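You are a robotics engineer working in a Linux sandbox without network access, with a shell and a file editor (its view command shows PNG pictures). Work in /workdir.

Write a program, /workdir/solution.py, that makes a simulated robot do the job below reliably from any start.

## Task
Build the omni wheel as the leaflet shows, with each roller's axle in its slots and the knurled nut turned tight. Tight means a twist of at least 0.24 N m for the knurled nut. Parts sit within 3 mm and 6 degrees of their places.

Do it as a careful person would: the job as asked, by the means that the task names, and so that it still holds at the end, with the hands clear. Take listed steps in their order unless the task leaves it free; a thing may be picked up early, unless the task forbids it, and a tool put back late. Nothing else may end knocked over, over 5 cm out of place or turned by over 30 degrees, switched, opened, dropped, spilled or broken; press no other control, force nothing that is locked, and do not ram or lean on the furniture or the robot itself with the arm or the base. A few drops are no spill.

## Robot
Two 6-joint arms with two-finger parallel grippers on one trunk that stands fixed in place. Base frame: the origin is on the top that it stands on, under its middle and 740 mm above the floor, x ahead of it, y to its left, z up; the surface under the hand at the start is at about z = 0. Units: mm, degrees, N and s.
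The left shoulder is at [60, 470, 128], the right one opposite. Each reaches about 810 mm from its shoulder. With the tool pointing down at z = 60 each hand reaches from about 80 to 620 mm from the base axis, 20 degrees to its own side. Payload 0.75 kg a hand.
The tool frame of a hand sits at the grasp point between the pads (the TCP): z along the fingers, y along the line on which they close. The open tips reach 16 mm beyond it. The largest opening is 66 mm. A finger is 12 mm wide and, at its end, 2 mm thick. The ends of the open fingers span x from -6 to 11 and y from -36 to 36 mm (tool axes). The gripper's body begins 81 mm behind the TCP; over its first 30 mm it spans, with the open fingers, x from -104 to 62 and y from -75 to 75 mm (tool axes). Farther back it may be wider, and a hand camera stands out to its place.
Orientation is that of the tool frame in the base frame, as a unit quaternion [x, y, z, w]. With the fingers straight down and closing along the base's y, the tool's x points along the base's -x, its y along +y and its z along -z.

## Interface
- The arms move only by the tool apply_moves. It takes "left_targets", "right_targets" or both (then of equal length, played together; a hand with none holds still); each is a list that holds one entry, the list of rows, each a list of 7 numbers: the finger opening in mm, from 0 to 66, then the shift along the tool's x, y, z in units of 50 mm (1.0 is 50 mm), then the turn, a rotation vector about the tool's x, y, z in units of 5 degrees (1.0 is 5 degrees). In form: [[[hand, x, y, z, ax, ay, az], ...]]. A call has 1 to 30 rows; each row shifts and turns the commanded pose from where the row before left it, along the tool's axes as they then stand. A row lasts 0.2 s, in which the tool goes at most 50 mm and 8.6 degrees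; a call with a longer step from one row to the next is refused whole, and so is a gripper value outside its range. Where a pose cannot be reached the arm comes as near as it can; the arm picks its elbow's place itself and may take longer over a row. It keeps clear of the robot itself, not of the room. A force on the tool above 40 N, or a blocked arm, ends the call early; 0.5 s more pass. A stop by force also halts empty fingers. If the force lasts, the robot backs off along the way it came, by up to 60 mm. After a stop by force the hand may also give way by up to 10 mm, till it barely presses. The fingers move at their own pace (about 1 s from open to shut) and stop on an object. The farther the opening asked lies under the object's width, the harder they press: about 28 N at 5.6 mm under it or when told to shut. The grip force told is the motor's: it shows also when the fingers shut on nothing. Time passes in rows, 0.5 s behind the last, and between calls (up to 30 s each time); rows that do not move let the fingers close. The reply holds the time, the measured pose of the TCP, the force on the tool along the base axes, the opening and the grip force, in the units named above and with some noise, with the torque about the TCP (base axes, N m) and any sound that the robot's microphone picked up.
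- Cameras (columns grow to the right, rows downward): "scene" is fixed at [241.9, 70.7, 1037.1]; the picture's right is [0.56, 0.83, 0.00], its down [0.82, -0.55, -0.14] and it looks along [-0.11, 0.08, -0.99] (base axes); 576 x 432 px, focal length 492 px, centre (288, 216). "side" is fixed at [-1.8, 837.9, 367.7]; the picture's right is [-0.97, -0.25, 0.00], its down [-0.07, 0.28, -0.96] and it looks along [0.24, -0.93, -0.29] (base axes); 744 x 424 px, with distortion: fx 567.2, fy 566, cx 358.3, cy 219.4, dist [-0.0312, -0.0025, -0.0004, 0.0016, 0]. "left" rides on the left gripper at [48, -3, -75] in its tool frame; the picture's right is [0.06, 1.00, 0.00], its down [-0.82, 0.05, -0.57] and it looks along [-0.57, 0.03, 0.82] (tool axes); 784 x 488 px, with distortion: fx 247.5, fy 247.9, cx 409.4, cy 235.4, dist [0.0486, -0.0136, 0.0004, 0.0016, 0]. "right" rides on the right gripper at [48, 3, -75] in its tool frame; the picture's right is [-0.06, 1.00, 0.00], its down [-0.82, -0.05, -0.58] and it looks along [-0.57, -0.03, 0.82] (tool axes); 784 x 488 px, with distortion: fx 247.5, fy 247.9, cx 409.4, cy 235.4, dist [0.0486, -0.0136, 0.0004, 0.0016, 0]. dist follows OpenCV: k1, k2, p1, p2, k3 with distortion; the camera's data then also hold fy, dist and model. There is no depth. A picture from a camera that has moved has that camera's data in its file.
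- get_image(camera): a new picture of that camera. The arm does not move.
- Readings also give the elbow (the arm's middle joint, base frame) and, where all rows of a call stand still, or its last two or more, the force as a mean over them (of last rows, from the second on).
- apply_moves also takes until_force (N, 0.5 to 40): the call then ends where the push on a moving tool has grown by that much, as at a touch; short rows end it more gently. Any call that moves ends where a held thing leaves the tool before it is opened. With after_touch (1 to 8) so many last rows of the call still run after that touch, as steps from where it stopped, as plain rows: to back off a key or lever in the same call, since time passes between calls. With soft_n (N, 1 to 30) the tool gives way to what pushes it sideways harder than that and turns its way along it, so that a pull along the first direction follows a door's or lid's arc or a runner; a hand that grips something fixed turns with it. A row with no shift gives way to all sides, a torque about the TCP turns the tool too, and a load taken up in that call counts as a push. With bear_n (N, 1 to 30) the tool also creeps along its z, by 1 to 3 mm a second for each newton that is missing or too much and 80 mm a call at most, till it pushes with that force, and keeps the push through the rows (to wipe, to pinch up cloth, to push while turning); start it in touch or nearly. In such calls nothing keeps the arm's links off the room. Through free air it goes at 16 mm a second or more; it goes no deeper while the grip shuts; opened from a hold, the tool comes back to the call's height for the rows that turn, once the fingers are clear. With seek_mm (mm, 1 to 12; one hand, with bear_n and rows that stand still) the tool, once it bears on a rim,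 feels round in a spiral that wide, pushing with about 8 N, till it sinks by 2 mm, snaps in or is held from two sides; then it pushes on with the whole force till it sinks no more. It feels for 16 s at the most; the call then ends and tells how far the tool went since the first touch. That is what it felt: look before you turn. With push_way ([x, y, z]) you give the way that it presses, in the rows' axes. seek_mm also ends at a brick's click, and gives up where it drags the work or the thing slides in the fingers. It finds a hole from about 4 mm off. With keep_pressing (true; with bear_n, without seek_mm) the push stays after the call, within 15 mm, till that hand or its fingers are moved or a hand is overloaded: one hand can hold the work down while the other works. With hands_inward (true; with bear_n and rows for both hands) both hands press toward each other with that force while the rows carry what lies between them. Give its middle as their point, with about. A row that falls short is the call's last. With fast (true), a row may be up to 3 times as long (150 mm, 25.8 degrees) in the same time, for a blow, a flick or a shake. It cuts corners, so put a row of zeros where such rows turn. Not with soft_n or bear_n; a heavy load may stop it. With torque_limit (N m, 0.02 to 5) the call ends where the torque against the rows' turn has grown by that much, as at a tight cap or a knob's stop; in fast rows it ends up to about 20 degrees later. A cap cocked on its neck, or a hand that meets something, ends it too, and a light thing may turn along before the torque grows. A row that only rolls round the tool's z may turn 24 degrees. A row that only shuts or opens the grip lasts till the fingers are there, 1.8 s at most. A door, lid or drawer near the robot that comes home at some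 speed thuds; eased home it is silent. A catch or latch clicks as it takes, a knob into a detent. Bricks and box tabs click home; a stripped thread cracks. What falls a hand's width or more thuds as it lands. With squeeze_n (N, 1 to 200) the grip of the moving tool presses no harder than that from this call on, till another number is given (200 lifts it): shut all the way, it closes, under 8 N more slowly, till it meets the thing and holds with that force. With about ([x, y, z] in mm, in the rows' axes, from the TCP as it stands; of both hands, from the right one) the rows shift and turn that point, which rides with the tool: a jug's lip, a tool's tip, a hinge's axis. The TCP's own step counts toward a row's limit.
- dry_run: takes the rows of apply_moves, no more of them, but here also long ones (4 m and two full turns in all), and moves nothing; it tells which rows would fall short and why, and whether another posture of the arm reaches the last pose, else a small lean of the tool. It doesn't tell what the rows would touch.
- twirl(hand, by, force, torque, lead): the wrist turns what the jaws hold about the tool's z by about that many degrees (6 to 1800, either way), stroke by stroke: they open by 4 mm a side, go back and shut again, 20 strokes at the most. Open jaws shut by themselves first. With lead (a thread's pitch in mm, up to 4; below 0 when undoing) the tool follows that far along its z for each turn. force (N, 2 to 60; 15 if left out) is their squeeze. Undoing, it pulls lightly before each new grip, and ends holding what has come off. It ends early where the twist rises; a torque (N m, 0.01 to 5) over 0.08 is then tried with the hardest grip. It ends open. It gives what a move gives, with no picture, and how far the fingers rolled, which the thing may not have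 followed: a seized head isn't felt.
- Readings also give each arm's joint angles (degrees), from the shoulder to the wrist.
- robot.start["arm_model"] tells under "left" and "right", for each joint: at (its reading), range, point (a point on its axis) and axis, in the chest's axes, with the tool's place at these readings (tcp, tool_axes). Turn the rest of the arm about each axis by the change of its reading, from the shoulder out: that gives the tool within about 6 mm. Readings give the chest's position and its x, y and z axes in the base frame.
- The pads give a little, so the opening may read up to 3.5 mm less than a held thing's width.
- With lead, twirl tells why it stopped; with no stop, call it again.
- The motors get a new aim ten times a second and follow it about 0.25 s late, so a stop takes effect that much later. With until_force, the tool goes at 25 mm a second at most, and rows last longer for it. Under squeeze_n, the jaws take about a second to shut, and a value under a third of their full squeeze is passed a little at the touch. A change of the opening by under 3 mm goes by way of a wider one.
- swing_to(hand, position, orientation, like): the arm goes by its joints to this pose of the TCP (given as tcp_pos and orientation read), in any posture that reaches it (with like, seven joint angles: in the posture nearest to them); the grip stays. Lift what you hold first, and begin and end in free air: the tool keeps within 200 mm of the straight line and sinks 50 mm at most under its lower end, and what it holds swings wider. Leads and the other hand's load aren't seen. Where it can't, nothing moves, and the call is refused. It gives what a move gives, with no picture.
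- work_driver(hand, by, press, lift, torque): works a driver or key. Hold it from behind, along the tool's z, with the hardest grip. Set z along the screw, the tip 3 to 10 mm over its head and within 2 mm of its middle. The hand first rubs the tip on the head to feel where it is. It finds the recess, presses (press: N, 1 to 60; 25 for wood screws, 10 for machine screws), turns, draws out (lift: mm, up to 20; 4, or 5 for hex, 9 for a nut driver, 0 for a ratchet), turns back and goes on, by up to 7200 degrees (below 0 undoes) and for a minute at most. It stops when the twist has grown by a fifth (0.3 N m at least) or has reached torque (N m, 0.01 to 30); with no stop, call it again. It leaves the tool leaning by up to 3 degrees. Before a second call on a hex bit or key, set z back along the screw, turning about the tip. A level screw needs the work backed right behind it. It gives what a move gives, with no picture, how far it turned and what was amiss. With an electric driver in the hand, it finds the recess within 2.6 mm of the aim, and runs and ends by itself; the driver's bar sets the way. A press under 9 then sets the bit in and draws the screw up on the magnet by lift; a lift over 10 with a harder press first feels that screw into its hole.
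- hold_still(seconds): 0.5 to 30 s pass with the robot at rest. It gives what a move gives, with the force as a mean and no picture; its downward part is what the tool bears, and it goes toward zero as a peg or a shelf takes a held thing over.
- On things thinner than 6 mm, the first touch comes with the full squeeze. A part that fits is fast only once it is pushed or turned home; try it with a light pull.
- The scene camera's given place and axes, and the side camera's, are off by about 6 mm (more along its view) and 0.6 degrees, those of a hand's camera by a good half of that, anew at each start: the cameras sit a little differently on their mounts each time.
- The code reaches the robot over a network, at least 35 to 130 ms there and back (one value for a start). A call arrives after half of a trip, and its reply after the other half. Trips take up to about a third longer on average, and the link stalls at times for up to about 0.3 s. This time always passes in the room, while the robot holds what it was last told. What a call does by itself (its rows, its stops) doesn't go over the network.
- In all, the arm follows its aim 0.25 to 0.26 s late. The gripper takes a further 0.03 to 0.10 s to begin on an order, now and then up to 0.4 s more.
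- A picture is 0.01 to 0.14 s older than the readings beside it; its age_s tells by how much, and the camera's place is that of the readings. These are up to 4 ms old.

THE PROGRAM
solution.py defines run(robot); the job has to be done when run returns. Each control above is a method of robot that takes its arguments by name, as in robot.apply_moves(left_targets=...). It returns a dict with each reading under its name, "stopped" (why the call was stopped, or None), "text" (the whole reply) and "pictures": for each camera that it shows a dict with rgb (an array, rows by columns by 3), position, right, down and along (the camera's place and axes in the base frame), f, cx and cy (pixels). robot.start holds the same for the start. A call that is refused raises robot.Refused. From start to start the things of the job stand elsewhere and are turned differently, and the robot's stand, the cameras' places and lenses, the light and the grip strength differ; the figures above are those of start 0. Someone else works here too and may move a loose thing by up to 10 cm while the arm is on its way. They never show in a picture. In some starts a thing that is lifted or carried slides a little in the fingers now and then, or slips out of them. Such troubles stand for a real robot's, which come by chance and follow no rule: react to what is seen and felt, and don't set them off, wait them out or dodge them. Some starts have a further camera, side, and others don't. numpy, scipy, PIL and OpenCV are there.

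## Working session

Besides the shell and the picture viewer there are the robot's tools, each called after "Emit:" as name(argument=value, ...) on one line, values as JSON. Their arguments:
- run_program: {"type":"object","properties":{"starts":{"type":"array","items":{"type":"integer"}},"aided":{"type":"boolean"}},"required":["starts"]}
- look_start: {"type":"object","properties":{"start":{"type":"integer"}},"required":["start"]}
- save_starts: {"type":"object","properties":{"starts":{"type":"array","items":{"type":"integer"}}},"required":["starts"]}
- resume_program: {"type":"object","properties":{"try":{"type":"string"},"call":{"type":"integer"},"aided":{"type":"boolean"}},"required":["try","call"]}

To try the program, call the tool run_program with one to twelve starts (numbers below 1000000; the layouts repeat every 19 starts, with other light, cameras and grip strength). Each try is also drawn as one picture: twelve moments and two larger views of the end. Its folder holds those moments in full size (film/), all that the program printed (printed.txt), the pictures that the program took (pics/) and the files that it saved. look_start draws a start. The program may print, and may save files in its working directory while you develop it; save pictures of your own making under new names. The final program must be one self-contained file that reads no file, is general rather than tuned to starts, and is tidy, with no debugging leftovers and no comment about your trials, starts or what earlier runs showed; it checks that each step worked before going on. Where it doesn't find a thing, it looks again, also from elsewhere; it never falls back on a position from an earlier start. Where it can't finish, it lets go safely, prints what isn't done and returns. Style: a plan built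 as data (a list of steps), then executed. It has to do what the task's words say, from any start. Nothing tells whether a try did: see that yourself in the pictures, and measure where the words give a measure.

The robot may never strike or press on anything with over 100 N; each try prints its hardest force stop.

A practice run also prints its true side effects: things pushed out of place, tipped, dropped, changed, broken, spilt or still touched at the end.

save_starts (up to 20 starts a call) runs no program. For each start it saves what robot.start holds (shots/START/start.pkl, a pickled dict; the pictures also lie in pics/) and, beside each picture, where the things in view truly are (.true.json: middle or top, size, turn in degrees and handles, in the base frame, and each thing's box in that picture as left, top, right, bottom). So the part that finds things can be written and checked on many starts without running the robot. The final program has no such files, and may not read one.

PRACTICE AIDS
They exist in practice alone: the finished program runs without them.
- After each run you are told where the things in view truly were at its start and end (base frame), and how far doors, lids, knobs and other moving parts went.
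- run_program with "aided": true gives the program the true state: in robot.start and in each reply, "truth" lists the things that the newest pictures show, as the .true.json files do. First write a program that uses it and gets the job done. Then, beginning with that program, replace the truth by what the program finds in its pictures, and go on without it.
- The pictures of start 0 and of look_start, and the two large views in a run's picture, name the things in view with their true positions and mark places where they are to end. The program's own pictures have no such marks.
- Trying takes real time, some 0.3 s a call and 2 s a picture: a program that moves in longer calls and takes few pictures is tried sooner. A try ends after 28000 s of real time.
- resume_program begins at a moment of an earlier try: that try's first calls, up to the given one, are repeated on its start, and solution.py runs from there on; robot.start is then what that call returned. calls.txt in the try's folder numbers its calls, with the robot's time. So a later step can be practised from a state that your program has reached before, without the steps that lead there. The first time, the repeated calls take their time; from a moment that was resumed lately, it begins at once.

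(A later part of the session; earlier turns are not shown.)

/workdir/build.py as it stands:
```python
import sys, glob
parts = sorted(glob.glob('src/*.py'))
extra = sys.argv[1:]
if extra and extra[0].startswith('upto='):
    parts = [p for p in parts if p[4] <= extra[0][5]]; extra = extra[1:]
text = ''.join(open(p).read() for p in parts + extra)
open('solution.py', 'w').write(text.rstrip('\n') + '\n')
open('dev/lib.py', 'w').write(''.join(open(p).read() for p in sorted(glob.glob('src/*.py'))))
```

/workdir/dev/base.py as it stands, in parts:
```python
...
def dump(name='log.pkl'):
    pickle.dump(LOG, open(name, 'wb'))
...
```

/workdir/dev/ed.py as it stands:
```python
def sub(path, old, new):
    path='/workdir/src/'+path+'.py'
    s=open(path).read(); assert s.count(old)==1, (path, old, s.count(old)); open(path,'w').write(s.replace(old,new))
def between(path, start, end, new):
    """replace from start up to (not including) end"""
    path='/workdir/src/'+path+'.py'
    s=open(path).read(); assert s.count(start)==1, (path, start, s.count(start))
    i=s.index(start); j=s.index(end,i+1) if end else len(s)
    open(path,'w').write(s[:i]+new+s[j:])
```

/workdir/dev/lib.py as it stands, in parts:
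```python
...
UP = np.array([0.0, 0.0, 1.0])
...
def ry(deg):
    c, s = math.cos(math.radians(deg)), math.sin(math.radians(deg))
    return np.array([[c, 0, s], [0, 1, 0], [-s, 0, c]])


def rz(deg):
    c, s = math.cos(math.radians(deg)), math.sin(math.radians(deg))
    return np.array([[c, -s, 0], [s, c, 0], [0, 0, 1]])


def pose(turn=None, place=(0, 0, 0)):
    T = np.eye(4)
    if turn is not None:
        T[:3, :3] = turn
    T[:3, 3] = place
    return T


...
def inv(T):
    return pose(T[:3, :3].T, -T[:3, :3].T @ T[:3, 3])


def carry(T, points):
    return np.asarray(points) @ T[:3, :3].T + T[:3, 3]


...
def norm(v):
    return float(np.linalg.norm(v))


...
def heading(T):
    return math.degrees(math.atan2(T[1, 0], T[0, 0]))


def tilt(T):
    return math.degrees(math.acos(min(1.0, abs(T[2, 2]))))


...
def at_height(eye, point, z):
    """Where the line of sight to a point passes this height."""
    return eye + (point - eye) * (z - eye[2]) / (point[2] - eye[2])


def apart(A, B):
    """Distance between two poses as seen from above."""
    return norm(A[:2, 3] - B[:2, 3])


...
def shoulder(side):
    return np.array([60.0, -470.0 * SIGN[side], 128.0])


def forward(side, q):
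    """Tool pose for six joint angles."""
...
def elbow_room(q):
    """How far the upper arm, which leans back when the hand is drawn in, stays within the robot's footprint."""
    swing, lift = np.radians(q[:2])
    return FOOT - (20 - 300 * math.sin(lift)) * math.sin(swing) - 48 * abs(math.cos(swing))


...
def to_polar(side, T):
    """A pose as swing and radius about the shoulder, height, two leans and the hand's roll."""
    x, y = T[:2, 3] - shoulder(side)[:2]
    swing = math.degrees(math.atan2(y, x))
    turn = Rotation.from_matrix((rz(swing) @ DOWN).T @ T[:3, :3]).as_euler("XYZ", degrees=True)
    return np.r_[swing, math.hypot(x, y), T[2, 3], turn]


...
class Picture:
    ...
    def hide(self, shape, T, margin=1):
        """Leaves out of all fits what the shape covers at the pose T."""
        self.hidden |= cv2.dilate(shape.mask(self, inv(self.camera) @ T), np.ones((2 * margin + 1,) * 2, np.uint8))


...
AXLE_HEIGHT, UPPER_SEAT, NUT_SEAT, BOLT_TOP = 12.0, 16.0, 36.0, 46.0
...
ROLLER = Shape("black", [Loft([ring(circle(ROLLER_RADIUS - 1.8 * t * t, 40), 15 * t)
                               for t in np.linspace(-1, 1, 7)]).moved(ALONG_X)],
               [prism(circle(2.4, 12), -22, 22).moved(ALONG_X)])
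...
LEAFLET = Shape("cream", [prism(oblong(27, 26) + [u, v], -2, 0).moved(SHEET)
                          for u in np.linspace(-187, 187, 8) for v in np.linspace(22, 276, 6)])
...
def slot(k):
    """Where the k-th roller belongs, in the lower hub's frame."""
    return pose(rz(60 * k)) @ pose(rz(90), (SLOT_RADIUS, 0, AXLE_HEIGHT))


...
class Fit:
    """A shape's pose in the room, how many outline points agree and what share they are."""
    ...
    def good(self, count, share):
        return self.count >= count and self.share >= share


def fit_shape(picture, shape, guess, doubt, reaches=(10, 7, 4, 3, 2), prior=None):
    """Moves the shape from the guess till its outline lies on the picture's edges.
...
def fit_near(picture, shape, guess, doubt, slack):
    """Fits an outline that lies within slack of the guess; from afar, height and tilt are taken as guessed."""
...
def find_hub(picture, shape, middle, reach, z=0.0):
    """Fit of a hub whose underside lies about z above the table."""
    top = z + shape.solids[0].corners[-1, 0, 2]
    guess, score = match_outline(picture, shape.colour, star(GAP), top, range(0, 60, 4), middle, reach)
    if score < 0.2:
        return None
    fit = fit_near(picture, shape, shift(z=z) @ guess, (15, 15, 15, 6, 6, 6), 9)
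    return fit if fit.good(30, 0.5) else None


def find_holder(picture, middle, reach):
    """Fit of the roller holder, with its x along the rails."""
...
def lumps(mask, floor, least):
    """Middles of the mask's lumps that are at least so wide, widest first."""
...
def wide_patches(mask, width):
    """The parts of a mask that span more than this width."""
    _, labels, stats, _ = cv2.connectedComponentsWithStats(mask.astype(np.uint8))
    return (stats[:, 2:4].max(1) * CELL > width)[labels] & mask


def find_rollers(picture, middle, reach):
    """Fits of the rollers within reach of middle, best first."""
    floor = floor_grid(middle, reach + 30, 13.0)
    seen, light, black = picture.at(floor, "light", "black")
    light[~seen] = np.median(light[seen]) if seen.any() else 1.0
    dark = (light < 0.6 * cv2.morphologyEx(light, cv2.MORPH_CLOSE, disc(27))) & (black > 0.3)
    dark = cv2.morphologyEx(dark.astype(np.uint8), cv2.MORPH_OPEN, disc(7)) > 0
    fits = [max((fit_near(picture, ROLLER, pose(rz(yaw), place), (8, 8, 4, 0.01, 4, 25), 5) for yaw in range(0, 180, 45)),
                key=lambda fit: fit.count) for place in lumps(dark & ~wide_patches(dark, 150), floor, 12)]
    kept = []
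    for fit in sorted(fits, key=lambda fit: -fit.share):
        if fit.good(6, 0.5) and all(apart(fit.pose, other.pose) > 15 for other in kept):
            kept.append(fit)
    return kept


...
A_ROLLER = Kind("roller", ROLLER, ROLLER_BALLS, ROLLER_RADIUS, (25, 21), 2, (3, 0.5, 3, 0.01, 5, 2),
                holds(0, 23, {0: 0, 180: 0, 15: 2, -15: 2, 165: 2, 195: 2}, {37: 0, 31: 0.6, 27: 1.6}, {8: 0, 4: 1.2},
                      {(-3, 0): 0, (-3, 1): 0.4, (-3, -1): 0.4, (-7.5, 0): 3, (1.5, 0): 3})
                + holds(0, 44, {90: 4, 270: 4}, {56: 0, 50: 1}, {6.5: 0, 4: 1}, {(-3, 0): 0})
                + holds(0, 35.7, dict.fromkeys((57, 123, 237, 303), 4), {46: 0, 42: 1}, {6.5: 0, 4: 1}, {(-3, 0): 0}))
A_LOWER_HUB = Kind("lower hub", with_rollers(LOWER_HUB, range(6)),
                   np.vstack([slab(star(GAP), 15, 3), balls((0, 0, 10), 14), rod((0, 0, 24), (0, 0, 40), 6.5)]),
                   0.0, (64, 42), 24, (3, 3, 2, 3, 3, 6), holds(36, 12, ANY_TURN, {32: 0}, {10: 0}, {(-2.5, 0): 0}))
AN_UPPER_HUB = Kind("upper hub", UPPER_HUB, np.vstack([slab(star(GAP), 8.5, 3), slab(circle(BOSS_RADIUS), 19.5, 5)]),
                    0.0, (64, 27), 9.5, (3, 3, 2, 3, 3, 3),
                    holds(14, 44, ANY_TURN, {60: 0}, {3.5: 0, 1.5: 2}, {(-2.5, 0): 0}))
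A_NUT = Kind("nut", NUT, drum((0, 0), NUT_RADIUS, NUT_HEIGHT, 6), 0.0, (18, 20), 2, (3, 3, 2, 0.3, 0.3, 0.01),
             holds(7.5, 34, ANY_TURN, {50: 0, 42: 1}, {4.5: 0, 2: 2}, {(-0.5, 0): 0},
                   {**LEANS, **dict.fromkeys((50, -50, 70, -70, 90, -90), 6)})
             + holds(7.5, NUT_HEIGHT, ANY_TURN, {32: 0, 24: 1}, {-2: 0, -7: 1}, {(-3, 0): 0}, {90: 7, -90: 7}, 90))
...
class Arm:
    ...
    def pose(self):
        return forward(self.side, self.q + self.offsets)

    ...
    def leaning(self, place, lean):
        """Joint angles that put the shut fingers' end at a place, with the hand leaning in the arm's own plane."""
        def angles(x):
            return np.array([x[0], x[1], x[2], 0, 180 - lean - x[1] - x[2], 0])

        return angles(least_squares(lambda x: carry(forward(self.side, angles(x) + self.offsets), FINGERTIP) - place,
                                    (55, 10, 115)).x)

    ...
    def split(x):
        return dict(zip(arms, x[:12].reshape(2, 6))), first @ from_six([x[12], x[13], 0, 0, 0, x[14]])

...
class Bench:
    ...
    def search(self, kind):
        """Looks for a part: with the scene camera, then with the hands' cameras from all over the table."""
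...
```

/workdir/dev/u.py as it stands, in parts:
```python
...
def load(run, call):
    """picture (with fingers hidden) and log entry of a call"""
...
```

```bash
cd /workdir; python3 - <<'E'
import re,glob,collections,numpy as np
R=collections.defaultdict(list)
for f in glob.glob('runs/03[25]_*/trace.txt'):
    top=None
    for l in open(f):
        b=l[10:]
        if b[:1]!=' ' and b[:1] not in '!=': top=b.split()[0] if b.split() else top
        m=re.search(r'fit (blue|orange) fit\(.*\),(\d+),([\d.]+)\)',b)
        if m: R[top,m[1]].append((float(m[3]),int(m[2]),f[5:16],l[:4]))
for k,v in R.items():
    big=sorted(x for x in v if x[1]>=70)
    if big: print(k,len(v),len(big),np.percentile([x[0] for x in big],(5,50)).round(2),[(a,b,c[:3]+':'+c[9:],d.strip()) for a,b,c,d in big[:5]])
E
cd dev; cat > t_h.py <<'E'
from u import *
L=pickle.load(open('/workdir/runs/035_start79/log.pkl','rb'))
e=[e for e in L if e[0]==555][0]; hub=e[7]['hub']
class A(Arm):
    def __init__(s,side): s.side=side; s.offsets=np.zeros(6)
arm=A('left')
place = min((carry(hub @ pose(rz(30 + 60 * k)), (51, 0, UPPER_SEAT + 8)) for k in range(6)), key=lambda place: norm(place - shoulder(arm.side)))
back = (shoulder(arm.side) - place) * [1, 1, 0]; back /= norm(back)
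for q in (arm.leaning(place + 140 * back + 110 * UP, 0), arm.leaning(place + 60 * back + 80 * UP, 54), arm.leaning(place + 22 * UP, 54),arm.leaning(place, 54)):
    print(q,elbow_room(q),to_polar('left',forward('left',q))[:3])
E
python3 t_h.py
```

```text
('survey', 'blue') 104 87 [0.79 0.87] [(0.69, 111, '035:76', '225'), (0.75, 121, '035:76', '155'), (0.76, 119, '035:76', '7'), (0.78, 126, '035:84', '349'), (0.79, 95, '032:64', '269')]
('survey', 'orange') 137 124 [0.8  0.93] [(0.72, 85, '035:85', '94'), (0.73, 76, '035:77', '337'), (0.73, 76, '035:77', '358'), (0.74, 86, '035:85', '7'), (0.78, 91, '035:85', '226')]
('calibrate', 'blue') 324 322 [0.77 0.88] [(0.64, 409, '032:73', '33'), (0.68, 397, '032:74', '36'), (0.69, 384, '032:73', '52'), (0.71, 405, '035:81', '36'), (0.72, 425, '032:73', '23')]
('calibrate', 'orange') 22 22 [0.89 0.95] [(0.74, 87, '035:85', '45'), (0.89, 106, '035:82', '40'), (0.91, 121, '032:69', '40'), (0.92, 120, '035:81', '40'), (0.92, 121, '032:64', '42')]
('inspect', 'blue') 287 287 [0.59 0.73] [(0.49, 198, '035:81', '264'), (0.49, 212, '035:82', '272'), (0.51, 183, '032:72', '319'), (0.52, 209, '035:81', '264'), (0.52, 218, '035:82', '276')]
('add_roller', 'blue') 595 525 [0.75 0.86] [(0.63, 197, '032:72', '317'), (0.66, 174, '032:72', '304'), (0.68, 171, '032:72', '306'), (0.7, 140, '035:84', '480'), (0.7, 164, '035:85', '453')]
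('add_upper_hub', 'orange') 39 39 [0.73 0.84] [(0.71, 205, '032:72', '353'), (0.73, 245, '032:74', '272'), (0.73, 252, '035:83', '359'), (0.74, 369, '032:74', '240'), (0.75, 235, '032:73', '322')]
('add_upper_hub', 'blue') 25 23 [0.79 0.87] [(0.79, 140, '032:74', '253'), (0.79, 153, '032:72', '335'), (0.81, 147, '035:79', '302'), (0.81, 152, '035:78', '347'), (0.82, 152, '032:73', '302')]
('inspect', 'orange') 46 46 [0.73 0.78] [(0.72, 247, '035:79', '568'), (0.72, 248, '035:79', '568'), (0.73, 239, '035:77', '339'), (0.73, 240, '035:77', '339'), (0.73, 253, '035:81', '309')]
('start_nut', 'orange') 62 62 [0.73 0.83] [(0.68, 186, '032:74', '291'), (0.72, 174, '032:73', '359'), (0.72, 190, '032:73', '361'), (0.73, 167, '035:80', '388'), (0.73, 169, '032:72', '368')]
('run_nut_down', 'orange') 273 273 [0.79 0.89] [(0.73, 229, '032:74', '337'), (0.74, 234, '032:74', '352'), (0.75, 230, '032:74', '368'), (0.75, 248, '032:74', '330'), (0.76, 239, '032:74', '360')]
('tighten', 'orange') 91 91 [0.83 0.88] [(0.79, 216, '035:81', '436'), (0.81, 200, '032:66', '484'), (0.82, 241, '032:74', '551'), (0.82, 269, '032:74', '421'), (0.83, 238, '032:74', '505')]
('add_roller', 'orange') 117 117 [0.84 0.93] [(0.8, 94, '035:85', '521'), (0.81, 95, '035:85', '304'), (0.81, 95, '035:85', '396'), (0.82, 96, '035:85', '556'), (0.83, 251, '032:69', '271')]
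('free_hands', 'blue') 4 4 [0.72 0.84] [(0.7, 112, '035:76', '214'), (0.83, 141, '035:84', '314'), (0.84, 102, '035:83', '102'), (0.93, 148, '035:87', '187')]
('free_hands', 'orange') 4 4 [0.93 0.94] [(0.93, 121, '035:87', '187'), (0.93, 148, '035:76', '214'), (0.95, 124, '035:83', '102'), (0.99, 173, '035:84', '314')]
('move_hub', 'blue') 6 6 [0.64 0.7 ] [(0.63, 244, '035:79', '311'), (0.66, 245, '032:72', '44'), (0.68, 259, '035:82', '44'), (0.72, 278, '032:69', '44'), (0.79, 295, '032:66', '44')]
('move_hub', 'orange') 1 1 [0.93 0.93] [(0.93, 287, '035:79', '311')]
[ 69.48 -18.83 124.6    0.    74.23   0.  ] -14.239516656374548 [-69.48 248.68 150.  ]
[ 69.48 -27.62 155.53   0.    -1.91   0.  ] -53.80466285048141 [-69.48 312.43 119.88]
[ 69.48  -2.55 149.36   0.   -20.81   0.  ] 63.92285453722305 [-69.48 372.43  61.88]
[ 69.48   2.83 150.2    0.   -27.03   0.  ] 90.29286578872237 [-69.48 372.43  39.88]
```

```bash
cd /workdir/dev; cat > t_l.py <<'E'
from u import *
K={k.name:k for k in (A_ROLLER,A_NUT,AN_UPPER_HUB,A_LOWER_HUB)}
def see(p,T,held,kind,new):
    best=Fit(None)
    turns = [ry(0), ry(12), ry(-12), rz(12), rz(-12)]
    for (x, z), turn in itertools.product(((0, 0), (0, 4), (4, 2), (-4, 2)), turns):
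        g=T@pose(turn,(x,0,z))@held
        f=fit_shape(p,kind.shape,g,kind.play,(8,5,3,2),T@held if new else None)
        if f.count>(1.15 if new else 1)*best.count: best=f
        if best.good(30,.85): break
    return inv(T)@best.pose if best.good(25,.55) else None
rows=[]
for d in sorted(glob.glob('/workdir/runs/03[25]_*'))[int(sys.argv[1])::2]:
    r=d.split('/')[-1]; L=pickle.load(open(d+'/log.pkl','rb')); H=None
    for e in L:
        if len(e)>7 and e[7]['load']:
            kind=K[e[7]['load']]
            if e[2][-1]=='take': H=[e[7]['held']]*2
            if H is None: continue
            p,_=load(r,e[0]); out=[]
            for new in (0,1):
                h=see(p,e[3],H[new],kind,new)
                if h is None: out.append(None); continue
                dlt=h@inv(H[new]); out.append((norm(h[:3,3]-H[new][:3,3]),math.degrees(math.acos(min(1,abs(h[:3,0 if kind is A_ROLLER else 2]@H[new][:3,0 if kind is A_ROLLER else 2])))))); H[new]=h
            rows.append((r,e[0],kind.name,e[2][-1]=='take',out))
pickle.dump(rows,open('/tmp/l%s.pkl'%sys.argv[1],'wb'))
E
(python3 t_l.py 0 & python3 t_l.py 1; wait); python3 - <<'E'
import pickle,numpy as np
R=pickle.load(open('/tmp/l0.pkl','rb'))+pickle.load(open('/tmp/l1.pkl','rb'))
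for k in ('roller','nut','upper hub','lower hub'):
    for first in (1,0):
        S=[r for r in R if r[2]==k and r[3]==first]
        for n in (0,1):
            v=np.array([r[4][n] for r in S if r[4][n]]); print(k,first,'new' if n else 'old',len(S),len(S)-len(v),'shift',np.percentile(v[:,0],(50,90,98)).round(1),'turn',np.percentile(v[:,1],(50,90,98)).round(1),(v[:,0]>2).sum(),(v[:,1]>4).sum())
print([(r[0][:3]+':'+r[0][9:],r[1],r[2][0],np.round(r[4][1],1).tolist() if r[4][1] else None) for r in R if not r[3] and (not r[4][1] or r[4][1][0]>2 or r[4][1][1]>4)])
E
```

```text
roller 1 old 178 0 shift [1.  2.3 3. ] turn [ 0.9  3.5 12.6] 26 10
roller 1 new 178 0 shift [1.  2.3 3. ] turn [ 0.9  3.5 12.5] 26 10
roller 0 old 322 0 shift [0.1 0.2 2.3] turn [0.2 0.9 2.5] 7 4
roller 0 new 322 0 shift [0.1 0.2 2.3] turn [0.2 0.9 1.5] 7 3
nut 1 old 38 0 shift [0.9 4.7 5.5] turn [ 0.2 12.  12. ] 7 13
nut 1 new 38 0 shift [0.5 3.  4.8] turn [0.2 0.2 0.2] 7 0
nut 0 old 65 0 shift [0.2 1.3 4.7] turn [ 0.2 11.9 12.1] 6 15
nut 0 new 65 0 shift [0.2 0.4 1.8] turn [0.1 0.2 0.2] 2 0
upper hub 1 old 22 0 shift [1.  1.5 1.7] turn [0.2 0.4 0.5] 0 0
upper hub 1 new 22 0 shift [1.  1.5 1.7] turn [0.2 0.4 0.5] 0 0
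upper hub 0 old 43 0 shift [0.1 0.2 1.9] turn [0.1 0.2 0.4] 1 0
upper hub 0 new 43 0 shift [0.1 0.2 1.9] turn [0.1 0.2 0.4] 1 0
lower hub 1 old 6 0 shift [0.3 0.5 0.5] turn [0.2 0.4 0.5] 0 0
lower hub 1 new 6 0 shift [0.3 0.5 0.5] turn [0.2 0.4 0.5] 0 0
lower hub 0 old 6 0 shift [0.  0.  0.1] turn [0.  0.1 0.1] 0 0
lower hub 0 new 6 0 shift [0.  0.  0.1] turn [0.  0.1 0.1] 0 0
[('032:64', 288, 'u', [4.2, 1.3]), ('035:76', 212, 'r', [4.9, 1.1]), ('035:84', 269, 'r', [2.7, 0.5]), ('035:84', 289, 'r', [0.9, 4.0]), ('035:84', 306, 'r', [1.6, 6.7]), ('035:84', 309, 'r', [1.6, 6.6]), ('032:59', 127, 'r', [2.6, 0.3]), ('032:59', 266, 'r', [3.0, 0.2]), ('035:81', 171, 'r', [2.5, 1.5]), ('035:83', 100, 'r', [12.8, 0.9]), ('035:87', 185, 'r', [12.6, 0.1]), ('035:87', 377, 'n', [2.1, 0.1]), ('035:87', 383, 'n', [3.1, 0.1])]
```

```bash
cd /workdir; grep -n "np.ptp" src/b_vision.py; grep -n "def see_load(" -A 16 src/f_bench.py; ls dev/solution.py 2>&1
```

```text
29:        grey = (level > 0.55 * np.percentile(level, 90)) & (np.ptp(pixels, axis=1) < 0.65 * level)
145:    def see_load(self, arm, picture):
146-        """Finds where the part sits in the fingers, as it may have slid, and hides it from further fits."""
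147-        best = Fit(None)
148-        turns = [ry(0), ry(12), ry(-12), rz(12), rz(-12)]
149-        for (x, z), turn in itertools.product(((0, 0), (0, 4), (4, 2), (-4, 2)), turns):
150-            guess = arm.pose @ pose(turn, (x, 0, z)) @ arm.held
151-            best = max(best, fit_shape(picture, arm.load.shape, guess, arm.load.play, (8, 5, 3, 2)), key=lambda f: f.count)
152-            if best.good(30, 0.85):
153-                break
154-        if not best.good(25, 0.55):
155-            raise Setback("the %s is not to be seen in the fingers" % arm.load.name)
156-        arm.held = inv(arm.pose) @ best.pose
157-        picture.hide(arm.load.shape, best.pose, 2)
158-
159-    # ------------------------------------------------------------------------ moving
160-
161-    def move(self, arm, goal):
ls: cannot access 'dev/solution.py': No such file or directory
```

```bash
cd /workdir; cat dev/mock.py
```

```text
"""offline fuzz of the logic: ideal kinematics with dead band, oracle vision.  usage: mock.py seed0 seed1 [file]"""
import sys, pickle, glob, json, random, time, io, contextlib, traceback, types, os
import numpy as np
SRC = sys.argv[3] if len(sys.argv) > 3 else '/workdir/dev/lib.py'
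def truth(st):
    th = {}
    for f in glob.glob(f'/workdir/shots/{st}/pics/*.true.json'):
        for t in json.load(open(f))['things']: th[(t['name'], tuple(t['centre']))] = t
    return list(th.values())
def trial(seed):
    M = types.ModuleType('M'); exec(compile(open(SRC).read(), 'src', 'exec'), M.__dict__); globals().update({k: v for k, v in M.__dict__.items() if not k.startswith('__') and k not in ('run', 'time', 'random', 'pickle', 'traceback', 'true')})
    rng = random.Random(seed); st = seed % 19; notes = []
    KN = {'roller': A_ROLLER, 'lower hub': A_LOWER_HUB, 'upper hub': AN_UPPER_HUB, 'knurled nut': A_NUT, 'roller holder': A_HOLDER}
    things = []; leaf = None; binp = []
    for t in truth(st):
        c = t['centre']
        if t['name'] in KN:
            k = KN[t['name']]; p = Part(k, pose(rz(t['yaw'] + (90 if k is A_HOLDER else 0)), (c[0], c[1], (c[2] if c[2] > 13 else 11.5) if k is A_ROLLER else 0))); p.on = None; things.append(p)
        if t['name'] == 'leaflet': a = t['yaw'] + 90; leaf = pose(rz(a), np.r_[np.array(c[:2]) - 96 * rz(a)[:2, 0], 0])
    hub, upper, nut, holder = (next(p for p in things if p.kind is k) for k in (A_LOWER_HUB, AN_UPPER_HUB, A_NUT, A_HOLDER))
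    c = holder.pose[:2, 3] + (285, 270) if st != 8 else np.array((490, 450.))
    binp = [(c[0] + x, c[1] + y) for x in np.linspace(-118, 118, 12) for y in (-75, 75)] + [(c[0] - 118, c[1] + y) for y in np.linspace(-75, 75, 8)]
    fixed = np.vstack([ROBOT_BALLS, WALL_BALLS, placed(LEAFLET_BALLS, leaf)] + [rod((x, y, 15), (x, y, 115), 5) for x, y in binp])
    RAD = {A_ROLLER: 22, A_LOWER_HUB: 63, AN_UPPER_HUB: 61, A_NUT: 17}
    def heaps(*but): return np.vstack([fixed] + [placed(p.kind.balls, p.pose) for p in things if p not in but and p.on not in ('left', 'right') and not (hub in but and p.on == 'hub')])
    def free(p, xy, margin):
        o = heaps(p); o = o[o[:, 2] - o[:, 3] < 30]
        return xy[0] > -40 and (np.linalg.norm(o[:, :2] - xy, axis=1) - o[:, 3]).min() > RAD[p.kind] + margin
    def set_pose(p, T):
        if p is hub:
            for o in things:
                if o.on == 'hub': o.pose = T @ inv(hub.pose) @ o.pose
        p.pose = T
    class Robot:
        class Refused(Exception): pass
        def __init__(s):
            s.start = pickle.load(open(f'/workdir/shots/{st}/start.pkl', 'rb')); s.t = 0; s.n = 0
            s.q = {a: np.delete(np.array(s.start[a + '_joint angles'], float), 2) for a in SIGN}
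            s.cmd = {a: forward(a, s.q[a] + LEAD_MIDDLE) for a in SIGN}; s.open = {a: 66. for a in SIGN}; s.held = {a: None for a in SIGN}; s.twist = {a: 0 for a in SIGN}
            s.start = s.reply(); s.wound = 0; s.best = 0
            s.moves = sorted(rng.choice((rng.randint(8, 60), rng.randint(8, 320))) for _ in range(rng.choice((1, 1, 2)))); s.fuse = None; s.drops = rng.choice((0, 1, 2)); s.hit = set()
        def tool(s, a): return forward(a, s.q[a])
        def reply(s, stopped=None, text=''):
            r = dict(t=s.t, stopped=stopped, text=text)
            for a in SIGN:
                T = s.tool(a); r.update({a + '_tcp_pos': T[:3, 3], a + '_orientation': Rotation.from_matrix(T[:3, :3]).as_quat(), a + '_joint angles': np.insert(s.q[a], 2, 0), a + '_opening': s.open[a], a + '_ft_force': [0, 0, 0], a + '_ft_torque': [0, 0, s.twist[a]]})
            return r
        def meddle(s):
            s.n += 1
            if s.n > 2500: raise RuntimeError('too long')
            if s.moves and s.n >= s.moves[0] and all(s.tool(a)[2, 3] > 120 for a in SIGN):
                s.moves.pop(0); loose = [p for p in things if p.on is None and p.kind is not A_HOLDER]
                p = hub if rng.random() < 0.6 and hub.on is None and upper.on != 'hub' else rng.choice(loose)
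                if p is hub and upper.on == 'hub' and not os.environ.get('LATE'): return
                for _ in range(50):
                    xy = p.pose[:2, 3] + rz(rng.uniform(0, 360))[:2, 0] * rng.uniform(40, 100)
                    if free(p, xy, 10):
                        set_pose(p, pose(rz(heading(p.pose) + rng.uniform(-20, 20)), (*xy, p.kind.rest))); notes.append('moved %s to %d,%d @%d' % (p.kind.name, *xy, s.n)); break
        def land(s, a, dropped=False):
            p = s.held[a][0]; s.held[a] = None; L = inv(hub.pose) @ p.pose
            if p is nut and p.on == 'hub': return
            p.on = None
            if p.kind is A_ROLLER and hub.on is None:
                for k in range(6):
                    if norm((L - slot(k))[:3, 3]) < 2.5 and abs(wrap(heading(inv(slot(k)) @ L), 180)) < 4: p.on, p.pose = 'hub', hub.pose @ slot(k); return
            if p is upper and norm(L[:2, 3]) < 2 and abs(wrap(heading(L), 60)) < 3 and L[2, 3] < 50: p.on, p.pose = 'hub', hub.pose @ shift(z=16); return
            xy = p.pose[:2, 3]
            if not dropped and p.kind.shape.lowest(p.pose) > 3: notes.append('RELEASED HIGH %s' % p.kind.name)
            for i in range(300):
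                c = xy + rz(rng.uniform(0, 360))[:2, 0] * (i * 0.7 + dropped * rng.uniform(0, 30))
                if free(p, c, 0): break
            set_pose(p, nut_at((*c, 17), rng.uniform(0, 360), 90) if p is nut and dropped and rng.random() < .4 else pose(rz(heading(p.pose) + dropped * rng.uniform(-40, 40)), (*c, p.kind.rest)))
            if dropped: notes.append('dropped %s at %d,%d t%d @%d' % (p.kind.name, *c, tilt(p.pose), s.n))
        def grip(s, a, g):
            T = s.tool(a)
            if s.held[a]:
                if g > s.open[a]: s.land(a); s.open[a] = g; s.twist[a] = 0
                return
            if g < s.open[a]:
                for p in things:
                    if p.kind is A_HOLDER or p.on == 'hub' and p is not nut or p is hub and nut.on == 'hub': continue
                    L = inv(T) @ p.pose; c = carry(L, (0, 0, {A_ROLLER: 0, A_LOWER_HUB: 36, AN_UPPER_HUB: 14, A_NUT: 7.5}[p.kind]))
                    d = abs(L[1, 0]); w = {A_ROLLER: 23 if d < .5 else 35.7 if d < .93 else 44, A_LOWER_HUB: 12, AN_UPPER_HUB: 44, A_NUT: 15 if abs(L[1, 2]) > .8 else 34}[p.kind]
                    if abs(c[0] - 3) < 9 and abs(c[1]) < 8 and 0 < c[2] < 27 and g < w - 1 < s.open[a]:
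                        s.held[a] = (p, squared(L, p.kind)); s.open[a] = w - 1
                        if p.on != 'hub':
                            p.on = a; s.fuse = rng.randint(6, 45) if s.drops and rng.random() < (.15 if p.kind is A_ROLLER else .5) else None
                        return
            s.open[a] = g
        def apply_moves(s, left_targets=None, right_targets=None, torque_limit=None):
            s.meddle(); a = 'left' if left_targets else 'right'; rows = (left_targets or right_targets)[0]; text = ''; stop = None; s.t += .8
            assert 1 <= len(rows) <= 30
            for r in rows:
                assert 0 <= r[0] <= 66 and norm(r[1:4]) <= 1 and (norm(r[4:]) * 5 <= 8.6 or norm(r[1:6]) == 0 and abs(r[6]) * 5 <= 24.001), r
                s.t += .2; s.grip(a, r[0]); s.cmd[a] = s.cmd[a] @ from_six(np.r_[np.array(r[1:4]) * 50, np.array(r[4:]) * 5])
                aim = inverse(a, s.cmd[a])
                if abs(aim[3]) > 90: aim = np.r_[aim[:3], wrap(aim[3] + 180), -aim[4], wrap(aim[5] + 180)]
                aim[5] = s.q[a][5] + wrap(aim[5] - s.q[a][5])
                if norm((forward(a, aim) - s.cmd[a])[:3, 3]) > 2 or abs(aim[5]) > 178: text = 'out of reach'; notes.append('UNREACH @%d' % s.n); break
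                q = np.clip(s.q[a], aim - LEAD_MIDDLE - LEAD_PLAY, aim - LEAD_MIDDLE + LEAD_PLAY); T = forward(a, q); h = s.held[a]
                if h and h[0] is nut and nut.on == 'hub':
                    d = (q[5] - s.q[a][5]) * SIGN[a]; s.q[a][5] = q[5]; s.wound += d
                    nut.pose = hub.pose @ shift(z=max(36, 46 - s.wound * 1.75 / 360)); s.twist[a] = .03 + max(0, s.wound - 10 / 1.75 * 360) * .017; s.best = max(s.best, s.twist[a] - .03)
                    if torque_limit and s.twist[a] > torque_limit: stop = 'torque'; break
                    continue
                if s.open[a] < 3 and upper.on == 'hub' and carry(T, FINGERTIP)[2] < 23.5: continue
                s.q[a] = q
                if h:
                    set_pose(h[0], T @ h[1])
                    if h[0] is nut and apart(nut.pose, hub.pose) < 2.5 and nut.pose[2, 3] < 46.5 and upper.on == 'hub': nut.on = 'hub'; s.fuse = None
                    if s.fuse is not None:
                        s.fuse -= 1
                        if s.fuse < 0 and h[0].kind.shape.lowest(h[0].pose) > 5: s.fuse = None; s.drops -= 1; s.land(a, True); s.open[a] = r[0]; stop = 'the held thing left the tool'; break
                if T[2, 3] < 330 and s.open[a] > 3:
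                    gap = clearance(T, s.open[a], heaps(*([h[0]] if h else [])))
                    if gap < -4.5 and s.n // 6 not in s.hit: s.hit.add(s.n // 6); notes.append('HIT %s %.0f at %d,%d,%d @%d' % (a, gap, *T[:3, 3], s.n))
            if stop: s.cmd = {b: s.tool(b) for b in SIGN}
            return s.reply(stop, text)
        def swing_to(s, hand, position, orientation, like):
            s.meddle(); s.cmd[hand] = pose(Rotation.from_quat(orientation).as_matrix(), position); return s.reply()
        def get_image(s, camera):
            s.meddle(); s.t += 1
            d = dict(f=492, cx=288, cy=216, size=(576, 432), cam=pose(np.array([[.56, .83, 0], [.82, -.55, -.14], [-.11, .08, -.99]]).T, (242, 71, 1037))) if camera == 'scene' else dict(f=247.5, cx=409, cy=235, size=(784, 488))
            return {'pictures': {camera: d}}
    class Pic(Picture):
        def __init__(p, d, camera=None):
            p.size = np.array(d['size']); p.focal = np.array([d['f']] * 2); p.centre = np.array([d['cx'], d['cy']]); p.lens = np.zeros(5); p.camera = d['cam'] if camera is None else camera; p.hidden = np.zeros(1); p.load = []
        def hide(p, *a): pass
        def at(p, points, *names): return [p.project(points)[1]] + [None] * len(names)
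    def sees(pic, p):
        return pic.project(p.pose[None, :3, 3])[1][0]
    def near(pic, kind, mid, reach): return [Fit(p.pose.copy(), 100, .9) for p in things if p.kind is kind and p.on not in SIGN and sees(pic, p) and np.abs(p.pose[:2, 3] - mid).max() < reach]
    def find_hub(pic, shape, mid, reach, z=0):
        if shape.colour == 'blue' and upper.on == 'hub': return None
        f = next(iter(near(pic, A_LOWER_HUB if shape.colour == 'blue' else AN_UPPER_HUB, mid, reach)), None)
        if f and shape is WHEEL and upper.on != 'hub': return None
        if f: f.pose = f.pose @ pose(rz(-60 * (heading(f.pose) // 60)))
        return f
    def fit_shape(pic, shape, guess, *a):
        kind = {'blue': A_LOWER_HUB, 'orange': AN_UPPER_HUB, 'black': A_ROLLER, 'yellow': A_NUT}[shape.colour]
        for p in things:
            if p.kind is kind and sees(pic, p):
                T = p.pose
                if kind is A_NUT: T = min((T @ pose(rz(k)) for k in range(0, 360, 3)), key=lambda T: norm(T[:3, 0] - guess[:3, 0]))
                else: T = like(T, guess) if kind is not A_ROLLER else T if T[:3, 0] @ guess[:3, 0] > 0 else T @ pose(rz(180))
                if norm((T - guess)[:3, 3]) < 9: return Fit(T.copy(), 100, .9)
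        return Fit(guess)
    M.Picture = Pic; M.find_hub = find_hub; M.fit_shape = M.fit_near = fit_shape; M.best_guess = lambda pic, shape, guess, others: guess
    M.find_rollers = lambda pic, mid, reach: near(pic, A_ROLLER, mid, reach + 30)
    M.find_nut = lambda pic, mid, reach: next(iter(near(pic, A_NUT, mid, reach + 60)), None)
    M.find_holder = lambda pic, mid, reach: next(iter(near(pic, A_HOLDER, mid, reach)), None)
    M.find_leaflet = lambda pic: leaf; M.find_bin = lambda pic: binp; M.light_round = lambda *a: 1
    M.is_empty = lambda pic, seat: not any(p.kind is A_ROLLER and apart(p.pose, seat) < 15 for p in things)
    M.Arm.calibrate_mount = lambda s: setattr(s, 'mount_share', 1.0)
    robot = Robot(); out = io.StringIO(); t0 = time.time()
    with contextlib.redirect_stdout(out):
        try: M.run(robot)
        except Exception: print('CRASH', traceback.format_exc()[-500:])
    ok = sum(p.on == 'hub' for p in things) == 8 and robot.best >= .3 and 'is tight' in out.getvalue()
    lines = Counter(l.replace('Setback ', '') for l in out.getvalue().split('\n') if l and 'is tight' not in l)
    odd = [n for n in notes if n[0].isupper()]
    if not ok or odd or sum(lines.values()) > len(notes) + 1 or os.environ.get('V'):
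        print(seed, 'L%d' % st, 'ok' if ok else 'FAIL', 't%d n%d %ds' % (robot.t, robot.n, time.time() - t0), '; '.join(notes[:7]), '|', '; '.join('%dx %s' % (n, l) for l, n in lines.items() if n > 1 or not ok or os.environ.get('V'))[:600], flush=True)
    return ok
if __name__ == '__main__':
    r = [trial(s) for s in range(int(sys.argv[1]), int(sys.argv[2]))]
    print('ok', sum(r), 'of', len(r))
```

```bash
cd /workdir; python3 - <<'E'
import sys; sys.path.insert(0,'dev')
from ed import *
between('f_bench','        best = Fit(None)\n        turns =','        if not best.good(25, 0.55)','''        best, before = Fit(None), arm.pose @ arm.held
        turns = [ry(0), ry(12), ry(-12), rz(12), rz(-12)]
        for (x, z), turn in itertools.product(((0, 0), (0, 4), (4, 2), (-4, 2)), turns):
            guess = arm.pose @ pose(turn, (x, 0, z)) @ arm.held
            fit = fit_shape(picture, arm.load.shape, guess, arm.load.play, (8, 5, 3, 2), before)
            best = fit if fit.count > 1.15 * best.count else best
            if best.good(30, 0.85):
                break
''')
sub('c_search','    return fit if fit.good(30, 0.5) else None\n\n\ndef find_holder','    return fit if fit.good(30, 0.5) or fit.good(140, 0.4) else None\n\n\ndef find_holder')
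sub('c_search','''def find_rollers(picture''','''def fit_roller(picture, place):
    """Fit of a roller near a place: level, or else propped up at one end, as it may come to lie after a fall."""
    best = max((fit_near(picture, ROLLER, pose(rz(yaw), place), (8, 8, 4, 0.01, 4, 25), 5) for yaw in range(0, 180, 45)),
               key=lambda fit: fit.count)
    eye, least = picture.camera[:3, 3], max(best.share + 0.12, 0.55)
    for yaw, pitch in itertools.product(range(0, 360, 45), (25, 55) if least < 0.85 and norm(place - eye) < 300 else ()):
        guess = pose(rz(yaw) @ ry(pitch), at_height(eye, place, 20))
        fit = fit_near(picture, ROLLER, guess, (8, 8, 6, 0.01, 20, 25), 5)
        if fit.good(max(best.count, 20), least):
            turn = rz(heading(fit.pose)) @ ry(-math.degrees(math.asin(fit.pose[2, 0])))
            best, least = Fit(pose(turn, fit.pose[:3, 3]), fit.count, fit.share), fit.share
    return best


def find_rollers(picture''')
between('c_search','    fits = [max((fit_near(picture, ROLLER','    kept = []','''    fits = [fit_roller(picture, place) for place in lumps(dark & ~wide_patches(dark, 150), floor, 12)]
''')
E
python3 build.py dev/debug.py; cd dev; cat > t_r5.py <<'E'
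from u import *
import lib
rows=[]; fr=lib.fit_roller
def level(picture,place): return max((fit_near(picture, ROLLER, pose(rz(yaw), place), (8, 8, 4, 0.01, 4, 25), 5) for yaw in range(0, 180, 45)),key=lambda fit: fit.count)
for d in sorted(glob.glob('/workdir/runs/03[25]_*'))[int(sys.argv[1])::2]:
    r=d.split('/')[-1]; L=pickle.load(open(d+'/log.pkl','rb')); n=0
    for e in L:
        if len(e)>7 and e[2][-1] in('approach','inspect') and not e[7]['load'] and e[6]:
            n+=1
            if n>45: break
            p,_=load(r,e[0]); mid=e[3][:2,3]
            if e[7]['leaflet'] is not None: p.hide(LEAFLET,e[7]['leaflet'],2)
            out=[]
            for f in (level,fr):
                lib.fit_roller=f; t0=time.time(); out.append([(x.pose,x.count,x.share) for x in lib.find_rollers(p,mid,110)])
            rows.append((r,e[0],e[2][-1],out,[t for t in e[6] if t['name']=='roller'],time.time()-t0,e[7]['hub'],e[7]['seated'],p.camera[:3,3]))
pickle.dump(rows,open('/tmp/r%s.pkl'%sys.argv[1],'wb'))
E
cat > t_r6.py <<'E'
from u import *
R=pickle.load(open('/tmp/r0.pkl','rb'))+pickle.load(open('/tmp/r1.pkl','rb'))
print(len(R),'time',np.percentile([r[5] for r in R],(50,90,100)))
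for r,n,what,(old,new),tr,t,hub,seated,eye in R:
    for T,c,s in new:
        if any(np.allclose(T,o[0]) for o in old): continue
        t=min(tr,key=lambda t:norm(np.array(t['centre'][:2])-T[:2,3])) if tr else None
        o=min(old,key=lambda o:apart(o[0],T)) if old else None
        inslot=min(apart(T,hub@slot(k)) for k in range(6))
        if inslot<10 and tilt(T)<20: continue
        print(r[:3]+':'+r[9:],n,what[0],T[:3,3].round().astype(int),'h%d p%d'%(heading(T),tilt(T)),c,'%.2f'%s,'| old','%.2f p%d'%(o[2],tilt(o[0])) if o and apart(o[0],T)<15 else '-','| true',t and ([int(x) for x in t['centre']],t['yaw']),'slot%d'%inslot if inslot<25 else '')
E
(python3 t_r5.py 0 & python3 t_r5.py 1; wait); python3 t_r6.py | head -70
```

```text
483 time [0.55 1.59 3.05]
032:64 271 i [373  44  21] h96 p42 42 0.61 | old - | true ([379, 40, 13], -60.0) slot4
032:66 42 i [304 166  29] h9 p20 40 0.73 | old - | true ([313, 175, 12], 171.0) 
032:66 42 i [339 119  25] h-7 p17 46 0.66 | old - | true ([348, 122, 12], 160.0) 
032:66 66 i [350 121  11] h111 p54 49 0.77 | old 0.55 p1 | true ([348, 122, 12], 160.0) 
032:66 68 a [348 122  14] h-22 p23 26 0.84 | old - | true ([348, 122, 12], 160.0) 
032:69 207 a [220 135  31] h-91 p47 29 0.63 | old - | true ([230, 109, 13], -177.0) 
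032:69 314 i [272  82  34] h-31 p55 41 0.59 | old - | true ([277, 85, 13], 123.0) slot8
032:69 351 i [275  83  26] h-39 p46 41 0.56 | old - | true ([277, 85, 13], 123.0) slot5
032:69 388 i [274  83  31] h109 p23 46 0.61 | old - | true ([277, 85, 13], 123.0) slot6
032:69 499 i [277  83  24] h-34 p41 41 0.56 | old - | true ([277, 85, 13], 123.0) slot4
032:69 536 i [272  83  33] h-32 p48 42 0.57 | old - | true ([277, 85, 13], 123.0) slot8
032:69 647 i [272  84  30] h73 p74 41 0.59 | old - | true ([277, 85, 13], 123.0) slot8
032:72 291 a [288   7  23] h-98 p13 20 0.69 | old - | true ([304, 7, 13], 70.0) slot13
032:72 319 i [339  28  29] h174 p25 34 0.69 | old - | true ([343, 40, 13], -170.0) slot11
032:72 319 i [383  10  33] h7 p47 29 0.60 | old - | true ([393, 23, 13], -50.0) slot13
032:74 158 a [181  17  33] h52 p15 28 0.57 | old - | true ([199, 3, 13], 66.0) slot22
032:74 238 i [281   9  28] h-8 p58 31 0.58 | old - | true ([288, 14, 13], 127.0) slot9
032:74 238 i [287 -35  32] h40 p54 36 0.56 | old - | true ([295, -38, 13], 67.0) slot8
035:76 49 a [315 132  23] h41 p34 35 0.71 | old - | true ([333, 134, 12], -76.0) 
035:76 157 i [207  -3  35] h-16 p69 36 0.63 | old 0.51 p2 | true ([222, 5, 13], -70.0) slot11
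035:76 227 i [207  -3  34] h-18 p68 37 0.65 | old 0.52 p5 | true ([222, 4, 13], -70.0) slot12
035:76 227 i [160 -51  46] h41 p76 41 0.58 | old - | true ([213, -48, 13], 50.0) slot13
035:76 311 i [159 -51  57] h83 p65 48 0.73 | old - | true ([163, -63, 13], 169.0) slot11
035:76 311 i [208 -44  12] h40 p30 48 0.65 | old - | true ([212, -46, 13], 49.0) slot0
035:76 367 i [132  15  30] h-144 p28 40 0.65 | old - | true ([134, 23, 13], 49.0) slot8
035:76 367 i [159 -51  53] h85 p55 43 0.60 | old - | true ([163, -62, 13], 169.0) slot10
035:76 410 i [160 -50  50] h89 p62 37 0.56 | old - | true ([163, -62, 13], 169.0) slot12
035:78 45 a [435 111   9] h32 p71 29 0.91 | old 0.83 p0 | true ([433, 109, 12], -15.0) 
035:78 220 i [335 -27  42] h80 p57 31 0.55 | old - | true ([332, -13, 13], 18.0) slot15
035:78 302 a [329  -9  19] h15 p78 21 0.66 | old - | true ([331, -13, 13], 18.0) slot5
035:78 332 i [336 -22  32] h-165 p1 36 0.57 | old - | true ([332, -13, 13], 18.0) slot10
035:78 357 a [ 363 -124   23] h118 p62 26 0.59 | old - | true ([363, -112, 13], -162.0) slot13
035:78 402 a [ 365 -123   19] h179 p84 32 0.64 | old - | true ([363, -112, 13], -162.0) slot12
035:80 58 i [198  36  26] h163 p49 41 0.65 | old - | true ([191, 48, 12], 12.0) 
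035:80 60 a [302 106  34] h43 p52 26 0.63 | old - | true ([336, 121, 12], -11.0) 
035:80 80 i [262 -53  48] h75 p55 51 0.59 | old - | true ([170, -119, 12], -92.0) slot11
035:80 188 a [412 223  26] h27 p66 65 0.64 | old 0.50 p4 | true ([424, 210, 12], -71.0) 
035:80 355 i [231  10  30] h-137 p33 38 0.58 | old - | true ([226, 21, 13], -125.0) slot8
035:80 373 i [312 -41  12] h-112 p31 44 0.71 | old - | true ([310, -39, 13], -126.0) slot1
035:82 44 a [286 181  23] h112 p44 39 0.74 | old - | true ([296, 182, 12], 156.0) 
035:82 68 a [371 215  10] h6 p28 25 0.83 | old 0.55 p2 | true ([371, 217, 12], 130.0) 
035:82 101 i [148  87  26] h83 p21 32 0.64 | old - | true ([142, 82, 12], -106.0) slot18
035:82 272 i [234  20   9] h-2 p42 29 0.57 | old - | true ([234, 18, 13], 23.0) slot1
035:82 389 a [172  20  27] h94 p66 25 0.64 | old - | true ([181, 24, 13], 144.0) slot11
035:84 100 i [268 -21  30] h148 p8 37 0.70 | old - | true ([268, -11, 13], -28.0) slot10
035:84 100 i [225 -25  31] h150 p71 36 0.64 | old - | true ([216, -13, 13], 32.0) slot11
035:84 174 i [230 -90  16] h-90 p44 63 0.75 | old - | true ([223, -90, 17], -91.0) slot13
035:84 176 i [231 -86  32] h-84 p51 42 0.76 | old - | true ([223, -90, 17], -91.0) slot18
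035:84 252 a [231 -91  16] h-84 p43 40 0.66 | old - | true ([223, -90, 17], -91.0) slot13
035:84 327 i [233 -81  15] h-90 p32 58 0.71 | old 0.54 p0 | true ([226, -80, 16], -91.0) slot11
035:84 327 i [232 -11  28] h43 p62 33 0.61 | old - | true ([222, -1, 13], 28.0) slot11
035:84 329 i [232 -81  15] h-90 p33 50 0.88 | old 0.57 p7 | true ([226, -80, 16], -91.0) slot10
035:84 332 i [232 -81  14] h-90 p31 38 0.68 | old 0.55 p6 | true ([226, -80, 16], -91.0) slot11
035:84 335 a [232 -81  16] h-91 p33 57 0.92 | old 0.72 p10 | true ([226, -80, 16], -91.0) slot11
035:84 335 a [271  -9  26] h143 p7 43 0.57 | old - | true ([274, -2, 13], -32.0) slot11
035:84 337 a [233 -82  16] h-89 p47 43 0.70 | old 0.54 p0 | true ([226, -80, 16], -91.0) slot11
035:84 351 i [233 -81  20] h-90 p40 50 0.64 | old - | true ([226, -80, 16], -91.0) slot9
035:84 353 i [232 -82  14] h89 p32 48 0.86 | old 0.58 p5 | true ([226, -80, 16], -91.0) slot7
035:84 356 i [237 -79  27] h-106 p43 37 0.63 | old - | true ([226, -80, 16], -91.0) slot14
035:84 356 i [277 -91  14] h-142 p36 44 0.60 | old - | true ([273, -90, 13], -152.0) slot1
035:84 356 i [240 -10  44] h163 p54 35 0.59 | old - | true ([223, 2, 13], 28.0) slot14
035:84 359 a [232 -81  16] h-91 p33 51 0.81 | old 0.52 p2 | true ([226, -80, 16], -91.0) slot8
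035:84 361 a [278  -8  16] h120 p60 27 0.60 | old - | true ([275, 0, 13], -32.0) slot8
035:84 375 i [235  -9  37] h72 p51 39 0.68 | old - | true ([224, 4, 13], 28.0) slot13
035:84 375 i [235 -79  27] h-98 p50 51 0.66 | old 0.52 p1 | true ([227, -78, 15], -95.0) slot9
035:84 377 i [233 -79  13] h-94 p23 48 0.83 | old 0.70 p6 | true ([227, -78, 15], -95.0) slot8
035:84 395 i [232  -5  32] h58 p54 36 0.67 | old - | true ([222, 5, 13], 29.0) slot10
035:84 403 a [279 -86  12] h6 p44 37 0.59 | old - | true ([273, -86, 13], -151.0) slot1
035:84 421 i [231  -4  31] h126 p55 31 0.56 | old - | true ([223, 7, 13], 29.0) slot11
```

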